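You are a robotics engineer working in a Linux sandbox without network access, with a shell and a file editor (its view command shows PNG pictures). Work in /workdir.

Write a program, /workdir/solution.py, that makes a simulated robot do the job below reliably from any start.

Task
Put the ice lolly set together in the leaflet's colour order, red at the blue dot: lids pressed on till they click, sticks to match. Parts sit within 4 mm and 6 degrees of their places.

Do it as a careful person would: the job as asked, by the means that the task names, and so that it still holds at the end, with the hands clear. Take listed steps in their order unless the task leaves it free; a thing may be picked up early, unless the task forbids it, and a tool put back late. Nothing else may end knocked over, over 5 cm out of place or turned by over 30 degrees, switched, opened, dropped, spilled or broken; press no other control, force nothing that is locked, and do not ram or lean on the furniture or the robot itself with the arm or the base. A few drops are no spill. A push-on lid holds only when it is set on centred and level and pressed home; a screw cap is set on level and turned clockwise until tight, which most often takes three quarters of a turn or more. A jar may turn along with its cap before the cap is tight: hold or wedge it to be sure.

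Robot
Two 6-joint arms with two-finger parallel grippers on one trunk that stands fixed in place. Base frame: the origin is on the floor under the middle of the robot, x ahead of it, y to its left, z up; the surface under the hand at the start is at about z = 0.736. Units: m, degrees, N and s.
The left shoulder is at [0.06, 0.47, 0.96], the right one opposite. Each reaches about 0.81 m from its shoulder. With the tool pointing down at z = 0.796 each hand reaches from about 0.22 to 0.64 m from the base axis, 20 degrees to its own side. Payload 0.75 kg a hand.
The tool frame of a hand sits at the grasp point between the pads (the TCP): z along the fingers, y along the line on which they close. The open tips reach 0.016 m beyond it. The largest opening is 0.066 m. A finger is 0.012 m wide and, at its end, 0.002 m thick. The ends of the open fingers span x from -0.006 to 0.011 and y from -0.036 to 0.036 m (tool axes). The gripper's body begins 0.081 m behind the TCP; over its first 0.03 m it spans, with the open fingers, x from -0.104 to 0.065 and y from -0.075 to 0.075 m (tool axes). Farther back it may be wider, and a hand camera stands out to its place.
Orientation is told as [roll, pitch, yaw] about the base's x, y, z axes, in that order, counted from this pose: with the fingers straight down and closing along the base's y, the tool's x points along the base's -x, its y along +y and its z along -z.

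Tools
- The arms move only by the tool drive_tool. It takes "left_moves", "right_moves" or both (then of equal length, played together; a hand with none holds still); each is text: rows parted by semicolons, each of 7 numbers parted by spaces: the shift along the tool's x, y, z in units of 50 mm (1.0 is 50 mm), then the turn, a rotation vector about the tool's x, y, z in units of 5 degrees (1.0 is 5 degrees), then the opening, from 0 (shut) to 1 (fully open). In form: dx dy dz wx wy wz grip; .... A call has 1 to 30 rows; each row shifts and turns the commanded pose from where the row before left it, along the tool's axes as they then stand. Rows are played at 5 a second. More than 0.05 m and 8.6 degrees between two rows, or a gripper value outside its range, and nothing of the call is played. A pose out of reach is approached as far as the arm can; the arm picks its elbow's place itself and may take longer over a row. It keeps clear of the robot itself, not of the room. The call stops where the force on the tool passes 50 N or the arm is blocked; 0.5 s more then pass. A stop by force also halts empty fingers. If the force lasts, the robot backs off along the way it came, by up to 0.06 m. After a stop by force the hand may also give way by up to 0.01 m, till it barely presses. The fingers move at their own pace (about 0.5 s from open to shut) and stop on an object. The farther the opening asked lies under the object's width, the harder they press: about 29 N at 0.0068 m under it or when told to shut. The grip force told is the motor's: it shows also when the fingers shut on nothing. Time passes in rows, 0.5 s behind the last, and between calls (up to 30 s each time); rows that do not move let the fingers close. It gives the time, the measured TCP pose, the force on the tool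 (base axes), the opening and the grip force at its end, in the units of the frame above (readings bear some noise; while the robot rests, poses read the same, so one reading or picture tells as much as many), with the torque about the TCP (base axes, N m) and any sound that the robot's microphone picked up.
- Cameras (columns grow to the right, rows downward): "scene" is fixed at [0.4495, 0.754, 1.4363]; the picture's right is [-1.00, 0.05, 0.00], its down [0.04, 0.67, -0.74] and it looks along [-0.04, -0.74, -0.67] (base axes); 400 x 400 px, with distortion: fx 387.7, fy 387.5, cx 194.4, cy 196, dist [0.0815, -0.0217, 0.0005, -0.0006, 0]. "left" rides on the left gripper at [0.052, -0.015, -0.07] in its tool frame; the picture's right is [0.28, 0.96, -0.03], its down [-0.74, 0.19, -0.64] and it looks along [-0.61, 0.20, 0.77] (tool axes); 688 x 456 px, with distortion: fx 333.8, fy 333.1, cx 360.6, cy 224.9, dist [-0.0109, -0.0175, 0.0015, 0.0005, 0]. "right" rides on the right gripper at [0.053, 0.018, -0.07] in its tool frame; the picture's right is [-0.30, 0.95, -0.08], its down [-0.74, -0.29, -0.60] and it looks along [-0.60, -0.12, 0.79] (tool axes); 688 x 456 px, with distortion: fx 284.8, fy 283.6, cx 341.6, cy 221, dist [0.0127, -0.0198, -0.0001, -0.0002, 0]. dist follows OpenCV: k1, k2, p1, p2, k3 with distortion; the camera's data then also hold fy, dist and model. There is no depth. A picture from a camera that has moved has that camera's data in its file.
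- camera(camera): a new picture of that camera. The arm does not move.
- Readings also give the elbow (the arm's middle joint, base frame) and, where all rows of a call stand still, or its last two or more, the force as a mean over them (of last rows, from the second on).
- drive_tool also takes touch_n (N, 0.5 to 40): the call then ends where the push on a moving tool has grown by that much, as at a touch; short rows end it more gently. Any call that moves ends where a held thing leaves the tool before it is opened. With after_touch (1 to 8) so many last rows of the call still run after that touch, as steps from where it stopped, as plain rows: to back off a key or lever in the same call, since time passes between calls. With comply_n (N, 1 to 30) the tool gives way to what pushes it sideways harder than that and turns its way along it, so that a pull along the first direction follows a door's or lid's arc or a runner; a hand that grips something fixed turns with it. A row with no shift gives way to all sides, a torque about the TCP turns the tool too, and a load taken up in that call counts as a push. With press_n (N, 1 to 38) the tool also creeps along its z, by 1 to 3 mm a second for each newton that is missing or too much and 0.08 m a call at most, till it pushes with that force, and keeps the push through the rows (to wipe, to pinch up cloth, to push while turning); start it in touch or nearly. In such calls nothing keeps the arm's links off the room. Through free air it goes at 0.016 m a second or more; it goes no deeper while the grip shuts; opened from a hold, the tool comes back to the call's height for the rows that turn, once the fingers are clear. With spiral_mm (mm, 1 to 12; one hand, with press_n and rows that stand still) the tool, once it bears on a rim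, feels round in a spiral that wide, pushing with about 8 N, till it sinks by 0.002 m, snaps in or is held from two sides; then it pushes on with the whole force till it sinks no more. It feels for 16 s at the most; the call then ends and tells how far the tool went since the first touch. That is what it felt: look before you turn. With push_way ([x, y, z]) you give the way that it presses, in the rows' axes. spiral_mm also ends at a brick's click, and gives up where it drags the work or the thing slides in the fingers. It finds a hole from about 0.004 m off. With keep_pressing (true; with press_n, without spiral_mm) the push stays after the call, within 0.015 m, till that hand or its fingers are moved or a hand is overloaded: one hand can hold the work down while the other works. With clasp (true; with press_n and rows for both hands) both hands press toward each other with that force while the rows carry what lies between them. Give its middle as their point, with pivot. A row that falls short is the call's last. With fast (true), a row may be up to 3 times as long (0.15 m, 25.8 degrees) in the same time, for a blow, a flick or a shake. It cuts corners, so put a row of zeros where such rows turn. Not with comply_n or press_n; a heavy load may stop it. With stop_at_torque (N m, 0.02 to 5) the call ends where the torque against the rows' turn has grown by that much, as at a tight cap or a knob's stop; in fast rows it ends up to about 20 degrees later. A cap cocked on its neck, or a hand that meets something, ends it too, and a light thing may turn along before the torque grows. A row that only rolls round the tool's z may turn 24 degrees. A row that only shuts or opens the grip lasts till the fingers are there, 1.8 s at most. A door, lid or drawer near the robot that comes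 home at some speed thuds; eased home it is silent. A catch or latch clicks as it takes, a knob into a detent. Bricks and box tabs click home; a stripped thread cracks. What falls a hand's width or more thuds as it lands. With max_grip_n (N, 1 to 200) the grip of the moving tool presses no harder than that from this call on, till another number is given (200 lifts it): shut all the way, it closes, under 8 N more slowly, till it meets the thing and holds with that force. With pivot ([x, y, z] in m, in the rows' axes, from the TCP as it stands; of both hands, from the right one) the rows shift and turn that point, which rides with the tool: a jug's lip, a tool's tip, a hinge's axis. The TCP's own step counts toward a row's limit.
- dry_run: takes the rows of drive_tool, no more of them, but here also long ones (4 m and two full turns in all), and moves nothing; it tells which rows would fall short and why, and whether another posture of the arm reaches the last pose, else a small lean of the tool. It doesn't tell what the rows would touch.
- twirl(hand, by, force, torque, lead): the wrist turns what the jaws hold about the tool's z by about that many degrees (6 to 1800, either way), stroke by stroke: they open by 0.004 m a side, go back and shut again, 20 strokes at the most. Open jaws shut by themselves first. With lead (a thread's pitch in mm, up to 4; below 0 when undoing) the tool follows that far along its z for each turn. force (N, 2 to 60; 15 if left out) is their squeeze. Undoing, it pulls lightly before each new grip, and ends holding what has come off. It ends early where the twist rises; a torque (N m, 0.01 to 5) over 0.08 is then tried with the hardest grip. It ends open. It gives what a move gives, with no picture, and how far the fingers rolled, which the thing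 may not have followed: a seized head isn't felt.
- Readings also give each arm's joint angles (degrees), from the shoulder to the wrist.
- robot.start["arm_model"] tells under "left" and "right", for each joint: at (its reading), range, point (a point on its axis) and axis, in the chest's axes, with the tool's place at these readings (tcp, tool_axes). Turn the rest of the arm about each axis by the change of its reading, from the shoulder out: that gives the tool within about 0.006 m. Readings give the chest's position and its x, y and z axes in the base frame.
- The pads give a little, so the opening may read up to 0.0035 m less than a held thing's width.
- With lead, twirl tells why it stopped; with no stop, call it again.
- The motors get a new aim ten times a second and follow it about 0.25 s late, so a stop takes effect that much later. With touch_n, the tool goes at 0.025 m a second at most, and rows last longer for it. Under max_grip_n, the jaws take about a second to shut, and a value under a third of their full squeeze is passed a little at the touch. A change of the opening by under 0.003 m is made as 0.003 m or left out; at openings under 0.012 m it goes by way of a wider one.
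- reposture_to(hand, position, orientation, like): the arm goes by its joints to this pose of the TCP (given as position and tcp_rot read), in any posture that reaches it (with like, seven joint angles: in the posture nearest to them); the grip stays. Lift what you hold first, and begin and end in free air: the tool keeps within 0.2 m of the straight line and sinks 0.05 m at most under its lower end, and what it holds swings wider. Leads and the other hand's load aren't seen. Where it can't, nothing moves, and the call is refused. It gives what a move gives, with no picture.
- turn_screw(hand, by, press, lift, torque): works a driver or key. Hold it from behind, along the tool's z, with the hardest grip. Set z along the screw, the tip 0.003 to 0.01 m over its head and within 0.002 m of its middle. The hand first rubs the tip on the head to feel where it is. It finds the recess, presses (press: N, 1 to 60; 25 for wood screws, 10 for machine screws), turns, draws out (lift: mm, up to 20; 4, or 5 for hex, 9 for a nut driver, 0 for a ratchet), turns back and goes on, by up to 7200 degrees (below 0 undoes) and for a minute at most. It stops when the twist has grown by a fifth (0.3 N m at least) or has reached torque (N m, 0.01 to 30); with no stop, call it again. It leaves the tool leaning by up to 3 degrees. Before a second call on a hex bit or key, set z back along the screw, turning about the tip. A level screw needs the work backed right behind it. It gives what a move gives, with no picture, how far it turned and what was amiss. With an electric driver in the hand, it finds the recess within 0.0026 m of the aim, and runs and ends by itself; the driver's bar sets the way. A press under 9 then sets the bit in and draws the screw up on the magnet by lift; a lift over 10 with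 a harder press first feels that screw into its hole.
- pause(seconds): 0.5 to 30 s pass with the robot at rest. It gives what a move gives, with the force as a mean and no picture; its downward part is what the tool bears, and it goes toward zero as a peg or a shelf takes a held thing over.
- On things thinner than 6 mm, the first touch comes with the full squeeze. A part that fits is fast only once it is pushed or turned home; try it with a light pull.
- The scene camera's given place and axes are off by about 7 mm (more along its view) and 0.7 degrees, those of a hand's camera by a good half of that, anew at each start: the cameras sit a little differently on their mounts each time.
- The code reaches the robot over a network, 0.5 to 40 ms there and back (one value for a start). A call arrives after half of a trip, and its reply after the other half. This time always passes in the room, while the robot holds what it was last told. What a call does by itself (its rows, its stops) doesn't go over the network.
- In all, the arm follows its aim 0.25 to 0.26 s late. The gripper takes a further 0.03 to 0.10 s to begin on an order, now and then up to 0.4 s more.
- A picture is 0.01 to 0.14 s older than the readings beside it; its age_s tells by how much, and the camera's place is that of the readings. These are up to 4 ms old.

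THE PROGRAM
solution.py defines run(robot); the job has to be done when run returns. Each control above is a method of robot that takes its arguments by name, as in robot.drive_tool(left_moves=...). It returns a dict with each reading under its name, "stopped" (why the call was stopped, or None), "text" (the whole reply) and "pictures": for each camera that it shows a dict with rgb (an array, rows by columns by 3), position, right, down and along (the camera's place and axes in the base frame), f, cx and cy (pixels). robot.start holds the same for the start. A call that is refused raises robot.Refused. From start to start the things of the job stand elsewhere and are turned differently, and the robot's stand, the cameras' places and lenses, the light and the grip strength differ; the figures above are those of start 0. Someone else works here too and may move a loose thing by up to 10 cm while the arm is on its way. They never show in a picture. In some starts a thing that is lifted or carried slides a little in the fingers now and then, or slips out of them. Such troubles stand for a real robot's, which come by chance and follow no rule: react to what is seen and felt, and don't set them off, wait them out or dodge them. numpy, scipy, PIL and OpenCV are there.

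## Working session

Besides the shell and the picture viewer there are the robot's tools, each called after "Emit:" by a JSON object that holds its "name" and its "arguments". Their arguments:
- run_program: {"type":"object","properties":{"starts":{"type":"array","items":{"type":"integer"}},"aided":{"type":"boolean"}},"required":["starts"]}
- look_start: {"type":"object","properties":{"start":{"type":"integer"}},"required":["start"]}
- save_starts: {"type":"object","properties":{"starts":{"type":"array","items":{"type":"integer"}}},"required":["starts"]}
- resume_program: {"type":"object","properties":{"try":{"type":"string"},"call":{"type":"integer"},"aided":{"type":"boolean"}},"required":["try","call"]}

Start 0 reads:
t: 0.0
left_position: [0.3767, 0.1785, 0.9958]
left_tcp_rot: [0.5, 0.7, -0.2]
left_force: [0.3, -0.3, 0.2]
left_ft_torque: [0.0, 0.03, 0.02]
left_width: 0.066
left_finger_force: 0.0
left_joint angles: [42.6, 15.1, 0.0, 82.2, 0.1, 83.5, 42.3]
left_elbow: [0.1599, 0.3781, 1.2339]
right_position: [0.2636, -0.1175, 1.0743]
right_tcp_rot: [-0.8, 0.4, 0.2]
right_force: [0.6, 0.0, 0.6]
right_ft_torque: [0.01, 0.01, -0.01]
right_width: 0.066
right_finger_force: 0.0
right_joint angles: [60.0, 10.2, 0.0, 74.3, 0.0, 96.5, 59.7]
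right_elbow: [0.116, -0.3731, 1.245]
chest position: [-0.0, 0.0, 0.96]
chest axes: [[1.0, -0.0003, 0.0], [0.0003, 1.0, 0.0], [0.0, 0.0, 1.0]]
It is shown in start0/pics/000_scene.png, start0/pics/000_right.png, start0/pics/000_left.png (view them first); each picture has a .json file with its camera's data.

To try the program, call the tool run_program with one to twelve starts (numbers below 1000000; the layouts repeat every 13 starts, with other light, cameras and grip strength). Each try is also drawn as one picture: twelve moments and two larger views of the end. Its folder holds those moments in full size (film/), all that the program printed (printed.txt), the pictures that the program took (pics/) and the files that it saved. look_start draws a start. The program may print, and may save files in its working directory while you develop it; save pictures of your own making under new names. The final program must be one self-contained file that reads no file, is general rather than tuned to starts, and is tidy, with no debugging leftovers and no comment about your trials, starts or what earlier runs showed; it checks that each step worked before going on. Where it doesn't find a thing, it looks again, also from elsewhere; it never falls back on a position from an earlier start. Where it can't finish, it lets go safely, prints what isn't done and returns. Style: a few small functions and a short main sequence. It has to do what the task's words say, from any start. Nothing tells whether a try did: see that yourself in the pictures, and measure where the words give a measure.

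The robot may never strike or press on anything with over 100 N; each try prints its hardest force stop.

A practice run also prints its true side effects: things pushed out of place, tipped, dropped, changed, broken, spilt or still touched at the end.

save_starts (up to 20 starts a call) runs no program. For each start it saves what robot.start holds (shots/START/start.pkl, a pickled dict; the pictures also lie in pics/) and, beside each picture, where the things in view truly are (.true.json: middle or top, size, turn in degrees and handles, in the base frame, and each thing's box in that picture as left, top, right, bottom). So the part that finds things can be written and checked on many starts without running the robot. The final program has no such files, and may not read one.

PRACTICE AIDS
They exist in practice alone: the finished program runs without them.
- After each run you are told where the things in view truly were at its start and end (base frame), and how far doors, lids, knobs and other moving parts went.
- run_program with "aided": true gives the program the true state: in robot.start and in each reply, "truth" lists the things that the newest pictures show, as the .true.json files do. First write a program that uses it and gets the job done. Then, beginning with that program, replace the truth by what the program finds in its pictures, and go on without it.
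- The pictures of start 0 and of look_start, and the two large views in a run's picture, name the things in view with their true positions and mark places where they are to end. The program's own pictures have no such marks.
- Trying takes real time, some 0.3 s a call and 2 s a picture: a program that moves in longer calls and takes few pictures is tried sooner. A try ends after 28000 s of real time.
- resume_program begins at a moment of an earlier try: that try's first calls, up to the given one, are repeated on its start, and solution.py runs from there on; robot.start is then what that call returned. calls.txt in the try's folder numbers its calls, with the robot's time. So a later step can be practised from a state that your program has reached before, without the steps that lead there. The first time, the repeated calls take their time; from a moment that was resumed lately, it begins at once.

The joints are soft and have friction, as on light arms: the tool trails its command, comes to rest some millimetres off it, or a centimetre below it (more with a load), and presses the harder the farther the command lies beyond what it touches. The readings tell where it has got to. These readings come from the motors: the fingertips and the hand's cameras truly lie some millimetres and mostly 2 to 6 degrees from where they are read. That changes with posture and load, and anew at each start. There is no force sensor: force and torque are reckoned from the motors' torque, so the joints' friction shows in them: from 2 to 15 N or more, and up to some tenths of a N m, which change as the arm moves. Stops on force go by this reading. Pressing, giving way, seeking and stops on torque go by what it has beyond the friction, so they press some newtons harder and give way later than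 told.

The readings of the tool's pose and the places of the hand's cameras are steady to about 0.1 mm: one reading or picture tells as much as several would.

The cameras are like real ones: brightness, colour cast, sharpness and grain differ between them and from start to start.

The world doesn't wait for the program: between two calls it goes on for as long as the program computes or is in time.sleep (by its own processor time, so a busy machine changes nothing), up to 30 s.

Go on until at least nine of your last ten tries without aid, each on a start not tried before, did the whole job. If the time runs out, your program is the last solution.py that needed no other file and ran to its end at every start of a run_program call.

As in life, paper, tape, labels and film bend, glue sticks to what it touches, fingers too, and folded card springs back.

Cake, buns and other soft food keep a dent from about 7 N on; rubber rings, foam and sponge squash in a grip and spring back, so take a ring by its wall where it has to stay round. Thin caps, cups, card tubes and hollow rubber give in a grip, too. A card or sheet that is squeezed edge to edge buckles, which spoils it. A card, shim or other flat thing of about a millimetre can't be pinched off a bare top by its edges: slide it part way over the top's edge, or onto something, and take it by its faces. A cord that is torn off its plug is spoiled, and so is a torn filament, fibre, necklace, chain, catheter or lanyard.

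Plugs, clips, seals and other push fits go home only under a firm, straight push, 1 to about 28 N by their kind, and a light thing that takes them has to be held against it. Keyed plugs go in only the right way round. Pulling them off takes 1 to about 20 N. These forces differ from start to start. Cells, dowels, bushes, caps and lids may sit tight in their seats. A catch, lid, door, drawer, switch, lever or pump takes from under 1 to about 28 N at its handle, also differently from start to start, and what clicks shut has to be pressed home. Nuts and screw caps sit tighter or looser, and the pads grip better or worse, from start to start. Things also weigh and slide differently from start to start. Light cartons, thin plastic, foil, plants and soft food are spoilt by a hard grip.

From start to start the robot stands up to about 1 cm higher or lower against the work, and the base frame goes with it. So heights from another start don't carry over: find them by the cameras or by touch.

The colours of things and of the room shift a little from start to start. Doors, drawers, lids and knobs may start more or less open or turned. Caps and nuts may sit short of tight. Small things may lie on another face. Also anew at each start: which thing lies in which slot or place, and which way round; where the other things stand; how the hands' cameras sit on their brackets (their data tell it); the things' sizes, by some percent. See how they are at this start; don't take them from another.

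```bash
cd /workdir; ls -laR . | head -50; cat start0/pics/*.json; nproc; python3 -V; python3 -c "import cv2, scipy, numpy; print(cv2.__version__, scipy.__version__, numpy.__version__)"
```

```text
.:
total 16
drwxr-xr-x  4 agent agent 4096 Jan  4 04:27 .
drwxr-xr-x 22 root  root  4096 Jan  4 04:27 ..
drwxr-xr-x  2 agent agent 4096 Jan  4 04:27 pics
drwxr-xr-x  3 agent agent 4096 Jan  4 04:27 start0

./pics:
total 8
drwxr-xr-x 2 agent agent 4096 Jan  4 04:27 .
drwxr-xr-x 4 agent agent 4096 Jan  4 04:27 ..

./start0:
total 12
drwxr-xr-x 3 agent agent 4096 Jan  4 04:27 .
drwxr-xr-x 4 agent agent 4096 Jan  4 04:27 ..
drwxr-xr-x 2 agent agent 4096 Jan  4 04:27 pics

./start0/pics:
total 1136
drwxr-xr-x 2 agent agent   4096 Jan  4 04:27 .
drwxr-xr-x 3 agent agent   4096 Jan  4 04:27 ..
-rw-r--r-- 1 agent agent    273 Jan  1  1970 000_left.json
-rw-r--r-- 1 agent agent 427538 Jan  1  1970 000_left.png
-rw-r--r-- 1 agent agent    279 Jan  1  1970 000_right.json
-rw-r--r-- 1 agent agent 458098 Jan  1  1970 000_right.png
-rw-r--r-- 1 agent agent    276 Jan  1  1970 000_scene.json
-rw-r--r-- 1 agent agent 251502 Jan  1  1970 000_scene.png
{"position": [0.3257, 0.1623, 1.0656], "right": [-0.273, 0.961, 0.043], "down": [0.7508, 0.1849, 0.6342], "along": [0.6015, 0.2054, -0.772], "f": 333.8, "cx": 360.6, "cy": 224.9, "fy": 333.1, "dist": [-0.0109, -0.0175, 0.0015, 0.0005, 0], "model": "radial", "age_s": 0.025}{"position": [0.2102, -0.0996, 1.1429], "right": [0.2956, 0.9529, 0.0683], "down": [0.748, -0.2753, 0.6039], "along": [0.5942, -0.1274, -0.7942], "f": 284.8, "cx": 341.6, "cy": 221.0, "fy": 283.6, "dist": [0.0127, -0.0198, -0.0001, -0.0002, 0], "model": "radial", "age_s": 0.026}{"position": [0.4495, 0.754, 1.4363], "right": [-0.9985, 0.0547, 0.0], "down": [0.0367, 0.6701, -0.7413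], "along": [-0.0406, -0.7402, -0.6711], "f": 387.7, "cx": 194.4, "cy": 196.0, "fy": 387.5, "dist": [0.0815, -0.0217, 0.0005, -0.0006, 0], "model": "radial", "age_s": 0.078}2
Python 3.13.15
4.12.0 1.16.1 2.3.5
```

View /workdir/start0/pics/000_scene.png

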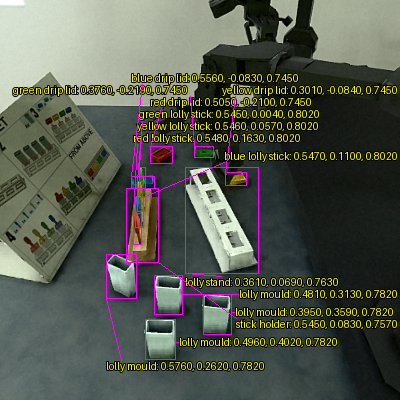

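View /workdir/start0/pics/000_right.png

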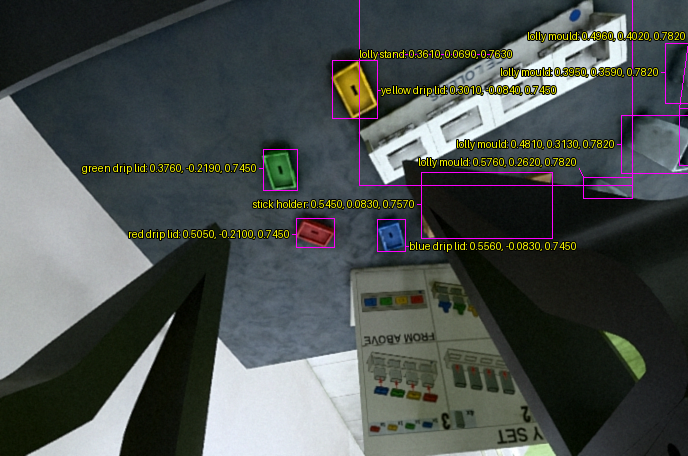

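View /workdir/start0/pics/000_left.png

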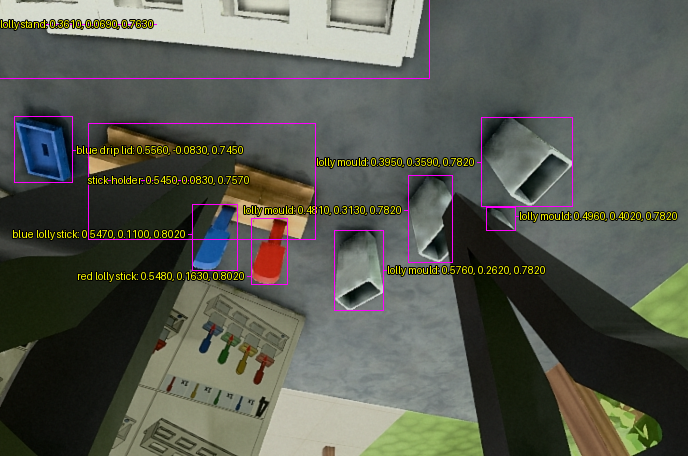

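Emit:
{"name": "save_starts", "arguments": {"starts": [0,1,2,3,4,5,6,7,8,9,10,11,12,13,14,15,16,17,18,19]}}

```text
shots/0: start.pkl, pics/000_scene.true.json, pics/000_right.true.json, pics/000_left.true.json
shots/1: start.pkl, pics/000_scene.true.json, pics/000_right.true.json, pics/000_left.true.json
shots/2: start.pkl, pics/000_scene.true.json, pics/000_right.true.json, pics/000_left.true.json
shots/3: start.pkl, pics/000_scene.true.json, pics/000_right.true.json, pics/000_left.true.json
shots/4: start.pkl, pics/000_scene.true.json, pics/000_right.true.json, pics/000_left.true.json
shots/5: start.pkl, pics/000_scene.true.json, pics/000_right.true.json, pics/000_left.true.json
shots/6: start.pkl, pics/000_scene.true.json, pics/000_right.true.json, pics/000_left.true.json
shots/7: start.pkl, pics/000_scene.true.json, pics/000_right.true.json, pics/000_left.true.json
shots/8: start.pkl, pics/000_scene.true.json, pics/000_right.true.json, pics/000_left.true.json
shots/9: start.pkl, pics/000_scene.true.json, pics/000_right.true.json, pics/000_left.true.json
shots/10: start.pkl, pics/000_scene.true.json, pics/000_right.true.json, pics/000_left.true.json
shots/11: start.pkl, pics/000_scene.true.json, pics/000_right.true.json, pics/000_left.true.json
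shots/12: start.pkl, pics/000_scene.true.json, pics/000_right.true.json, pics/000_left.true.json
shots/13: start.pkl, pics/000_scene.true.json, pics/000_right.true.json, pics/000_left.true.json
shots/14: start.pkl, pics/000_scene.true.json, pics/000_right.true.json, pics/000_left.true.json
shots/15: start.pkl, pics/000_scene.true.json, pics/000_right.true.json, pics/000_left.true.json
shots/16: start.pkl, pics/000_scene.true.json, pics/000_right.true.json, pics/000_left.true.json
shots/17: start.pkl, pics/000_scene.true.json, pics/000_right.true.json, pics/000_left.true.json
shots/18: start.pkl, pics/000_scene.true.json, pics/000_right.true.json, pics/000_left.true.json
shots/19: start.pkl, pics/000_scene.true.json, pics/000_right.true.json, pics/000_left.true.json
```

```bash
cd /workdir; ls -la shots/0 shots/0/pics; cat shots/0/pics/000_scene.true.json; echo; python3 -c "
import pickle
s=pickle.load(open('shots/0/start.pkl','rb'))
for k,v in s.items():
    if k=='pictures':
        for c,p in v.items():
            print(c,{a:(b if a!='rgb' else b.shape) for a,b in p.items()})
    else: print(k,repr(v))
"
```

```text
shots/0:
total 2324
drwxr-xr-x  3 agent agent    4096 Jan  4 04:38 .
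drwxr-xr-x 22 agent agent    4096 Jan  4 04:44 ..
drwxr-xr-x  2 agent agent    4096 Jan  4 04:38 pics
-rw-r--r--  1 agent agent 2367284 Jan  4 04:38 start.pkl

shots/0/pics:
total 1152
drwxr-xr-x 2 agent agent   4096 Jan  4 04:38 .
drwxr-xr-x 3 agent agent   4096 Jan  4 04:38 ..
-rw-r--r-- 1 agent agent    273 Jan  1  1970 000_left.json
-rw-r--r-- 1 agent agent 432966 Jan  1  1970 000_left.png
-rw-r--r-- 1 agent agent   2319 Jan  1  1970 000_left.true.json
-rw-r--r-- 1 agent agent    279 Jan  1  1970 000_right.json
-rw-r--r-- 1 agent agent 463570 Jan  1  1970 000_right.png
-rw-r--r-- 1 agent agent   2349 Jan  1  1970 000_right.true.json
-rw-r--r-- 1 agent agent    276 Jan  1  1970 000_scene.json
-rw-r--r-- 1 agent agent 242375 Jan  1  1970 000_scene.png
-rw-r--r-- 1 agent agent   2468 Jan  1  1970 000_scene.true.json
{"time_s": 0.0, "things": [{"name": "lolly stand", "centre": [0.361, 0.069, 0.763], "size": [0.31, 0.085, 0.053], "yaw": -76.0, "tilt": 0, "foot_top_z": [0.736, 0.79], "box": [185, 167, 258, 273]}, {"name": "lolly mould", "centre": [0.496, 0.402, 0.782], "size": [0.049, 0.028, 0.09], "yaw": -5.0, "tilt": 0, "foot_top_z": [0.736, 0.827], "box": [145, 319, 175, 359]}, {"name": "red lolly stick", "centre": [0.548, 0.163, 0.802], "size": [0.025, 0.009, 0.115], "yaw": -91.0, "tilt": 2, "foot_top_z": [0.745, 0.86], "box": [133, 213, 141, 244]}, {"name": "lolly mould", "centre": [0.576, 0.262, 0.782], "size": [0.049, 0.028, 0.09], "yaw": 148.0, "tilt": 0, "foot_top_z": [0.736, 0.827], "box": [106, 254, 136, 298]}, {"name": "yellow lolly stick", "centre": [0.546, 0.057, 0.802], "size": [0.025, 0.009, 0.115], "yaw": -91.0, "tilt": 2, "foot_top_z": [0.745, 0.86], "box": [137, 181, 145, 211]}, {"name": "lolly mould", "centre": [0.395, 0.359, 0.782], "size": [0.049, 0.028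, 0.09], "yaw": -9.0, "tilt": 0, "foot_top_z": [0.736, 0.827], "box": [203, 294, 231, 334]}, {"name": "green lolly stick", "centre": [0.545, 0.004, 0.802], "size": [0.025, 0.009, 0.115], "yaw": -91.0, "tilt": 2, "foot_top_z": [0.745, 0.86], "box": [139, 167, 145, 197]}, {"name": "lolly mould", "centre": [0.481, 0.313, 0.782], "size": [0.049, 0.028, 0.09], "yaw": 172.0, "tilt": 0, "foot_top_z": [0.736, 0.827], "box": [154, 275, 182, 314]}, {"name": "blue lolly stick", "centre": [0.547, 0.11, 0.802], "size": [0.025, 0.009, 0.115], "yaw": -91.0, "tilt": 2, "foot_top_z": [0.745, 0.86], "box": [135, 197, 143, 227]}, {"name": "red drip lid", "centre": [0.505, -0.21, 0.745], "size": [0.057, 0.036, 0.018], "yaw": 46.0, "tilt": 0, "foot_top_z": [0.736, 0.754], "box": [150, 146, 172, 163]}, {"name": "yellow drip lid", "centre": [0.301, -0.084, 0.745], "size": [0.057, 0.036, 0.018], "yaw": -168.0, "tilt": 0, "foot_top_z": [0.736, 0.754], "box": [225, 172, 246, 185]}, {"name": "green drip lid", "centre": [0.376, -0.219, 0.745], "size": [0.057, 0.036, 0.018], "yaw": -9.0, "tilt": 0, "foot_top_z": [0.736, 0.754], "box": [194, 146, 213, 157]}, {"name": "blue drip lid", "centre": [0.556, -0.083, 0.745], "size": [0.057, 0.036, 0.018], "yaw": 3.0, "tilt": 0, "foot_top_z": [0.736, 0.754], "box": [131, 176, 154, 188]}, {"name": "stick holder", "centre": [0.545, 0.083, 0.757], "size": [0.213, 0.064, 0.04], "yaw": -91.0, "tilt": 0, "foot_top_z": [0.736, 0.777], "box": [126, 188, 158, 262]}]}
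stopped None
text 't: 0.0\nleft_position: [0.3767, 0.1785, 0.9958]\nleft_tcp_rot: [0.5, 0.7, -0.2]\nleft_force: [0.3, -0.3, 0.2]\nleft_ft_torque: [0.0, 0.03, 0.02]\nleft_width: 0.066\nleft_finger_force: 0.0\nleft_joint angles: [42.6, 15.1, 0.0, 82.2, 0.1, 83.5, 42.3]\nleft_elbow: [0.1599, 0.3781, 1.2339]\nright_position: [0.2636, -0.1175, 1.0743]\nright_tcp_rot: [-0.8, 0.4, 0.2]\nright_force: [0.6, 0.0, 0.6]\nright_ft_torque: [0.01, 0.01, -0.01]\nright_width: 0.066\nright_finger_force: 0.0\nright_joint angles: [60.0, 10.2, 0.0, 74.3, 0.0, 96.5, 59.7]\nright_elbow: [0.116, -0.3731, 1.245]\nchest position: [-0.0, 0.0, 0.96]\nchest axes: [[1.0, -0.0003, 0.0], [0.0003, 1.0, 0.0], [0.0, 0.0, 1.0]]'
t 0.0
left_position [0.3767, 0.1785, 0.9958]
left_tcp_rot [0.5, 0.7, -0.2]
left_force [0.3, -0.3, 0.2]
left_ft_torque [0.0, 0.03, 0.02]
left_width 0.066
left_finger_force 0.0
left_joint angles [42.6, 15.1, 0.0, 82.2, 0.1, 83.5, 42.3]
left_elbow [0.1599, 0.3781, 1.2339]
right_position [0.2636, -0.1175, 1.0743]
right_tcp_rot [-0.8, 0.4, 0.2]
right_force [0.6, 0.0, 0.6]
right_ft_torque [0.01, 0.01, -0.01]
right_width 0.066
right_finger_force 0.0
right_joint angles [60.0, 10.2, 0.0, 74.3, 0.0, 96.5, 59.7]
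right_elbow [0.116, -0.3731, 1.245]
chest position [-0.0, 0.0, 0.96]
chest axes [[1.0, -0.0003, 0.0], [0.0003, 1.0, 0.0], [0.0, 0.0, 1.0]]
scene {'position': array([0.4495, 0.754 , 1.4363]), 'right': array([-0.9985,  0.0547,  0.    ]), 'down': array([ 0.0367,  0.6701, -0.7413]), 'along': array([-0.0406, -0.7402, -0.6711]), 'f': 387.7, 'cx': 194.4, 'cy': 196.0, 'fy': 387.5, 'dist': array([ 0.0815, -0.0217,  0.0005, -0.0006,  0.    ]), 'model': 'radial', 'age_s': 0.078, 'rgb': (400, 400, 3)}
right {'position': array([ 0.2102, -0.0996,  1.1429]), 'right': array([0.2956, 0.9529, 0.0683]), 'down': array([ 0.748 , -0.2753,  0.6039]), 'along': array([ 0.5942, -0.1274, -0.7942]), 'f': 284.8, 'cx': 341.6, 'cy': 221.0, 'fy': 283.6, 'dist': array([ 0.0127, -0.0198, -0.0001, -0.0002,  0.    ]), 'model': 'radial', 'age_s': 0.026, 'rgb': (456, 688, 3)}
left {'position': array([0.3257, 0.1623, 1.0656]), 'right': array([-0.273,  0.961,  0.043]), 'down': array([0.7508, 0.1849, 0.6342]), 'along': array([ 0.6015,  0.2054, -0.772 ]), 'f': 333.8, 'cx': 360.6, 'cy': 224.9, 'fy': 333.1, 'dist': array([-0.0109, -0.0175,  0.0015,  0.0005,  0.    ]), 'model': 'radial', 'age_s': 0.025, 'rgb': (456, 688, 3)}
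arm_model {'left': {'at': [42.57, 15.14, 0.0, 82.23, 0.14, 83.54, 42.28], 'range': [[-175.0, 175.0], [-104.0, 70.0], [0.0, 0.0], [2.0, 178.0], [-175.0, 175.0], [-105.0, 126.0], [-175.0, 175.0]], 'point': [[0.06, 0.47, -0.048], [0.06, 0.47, 0.0], [0.06, 0.47, 0.0], [0.16, 0.3781, 0.274], [0.3061, 0.2439, 0.2484], [0.3791, 0.1768, 0.2355], [0.3777, 0.1778, 0.1308]], 'axis': [[0.0, 0.0, -1.0], [0.6765, 0.7364, 0.0], [0.0, 0.0, 0.0], [0.6765, 0.7364, 0.0], [-0.7303, 0.6709, 0.1283], [0.6763, 0.7367, -0.0025], [0.0134, -0.0089, 0.9999]], 'slides': [False, False, False, False, False, False, False], 'tcp': [0.3765, 0.1786, 0.0358], 'tool_axes': [[-0.9999, 0.0039, 0.0127], [0.004, 1.0, 0.0089], [-0.0126, 0.0089, -0.9999]]}, 'right': {'at': [59.98, 10.16, 0.0, 74.29, 0.01, 96.46, 59.71], 'range': [[-175.0, 175.0], [-104.0, 70.0], [0.0, 0.0], [2.0, 178.0], [-175.0, 175.0], [-105.0, 126.0], [-175.0, 175.0]], 'point': [[0.06, -0.47, -0.0481], [0.06, -0.47, 0.0], [0.06, -0.47, 0.0], [0.1158, -0.3734, 0.2848], [0.2154, -0.201, 0.3041], [0.2652, -0.1149, 0.3138], [0.2643, -0.1163, 0.2091]], 'axis': [[0.0, 0.0, 1.0], [-0.8659, 0.5003, 0.0], [0.0, 0.0, 0.0], [-0.8659, 0.5003, 0.0], [0.4979, 0.8618, 0.0967], [-0.8659, 0.5003, 0.0002], [-0.0081, -0.0136, -0.9999]], 'slides': [False, False, False, False, False, False, False], 'tcp': [0.2636, -0.1176, 0.1141], 'tool_axes': [[-1.0, -0.0038, 0.0074], [-0.0039, 0.9999, -0.0136], [-0.0073, -0.0136, -0.9999]]}}
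```

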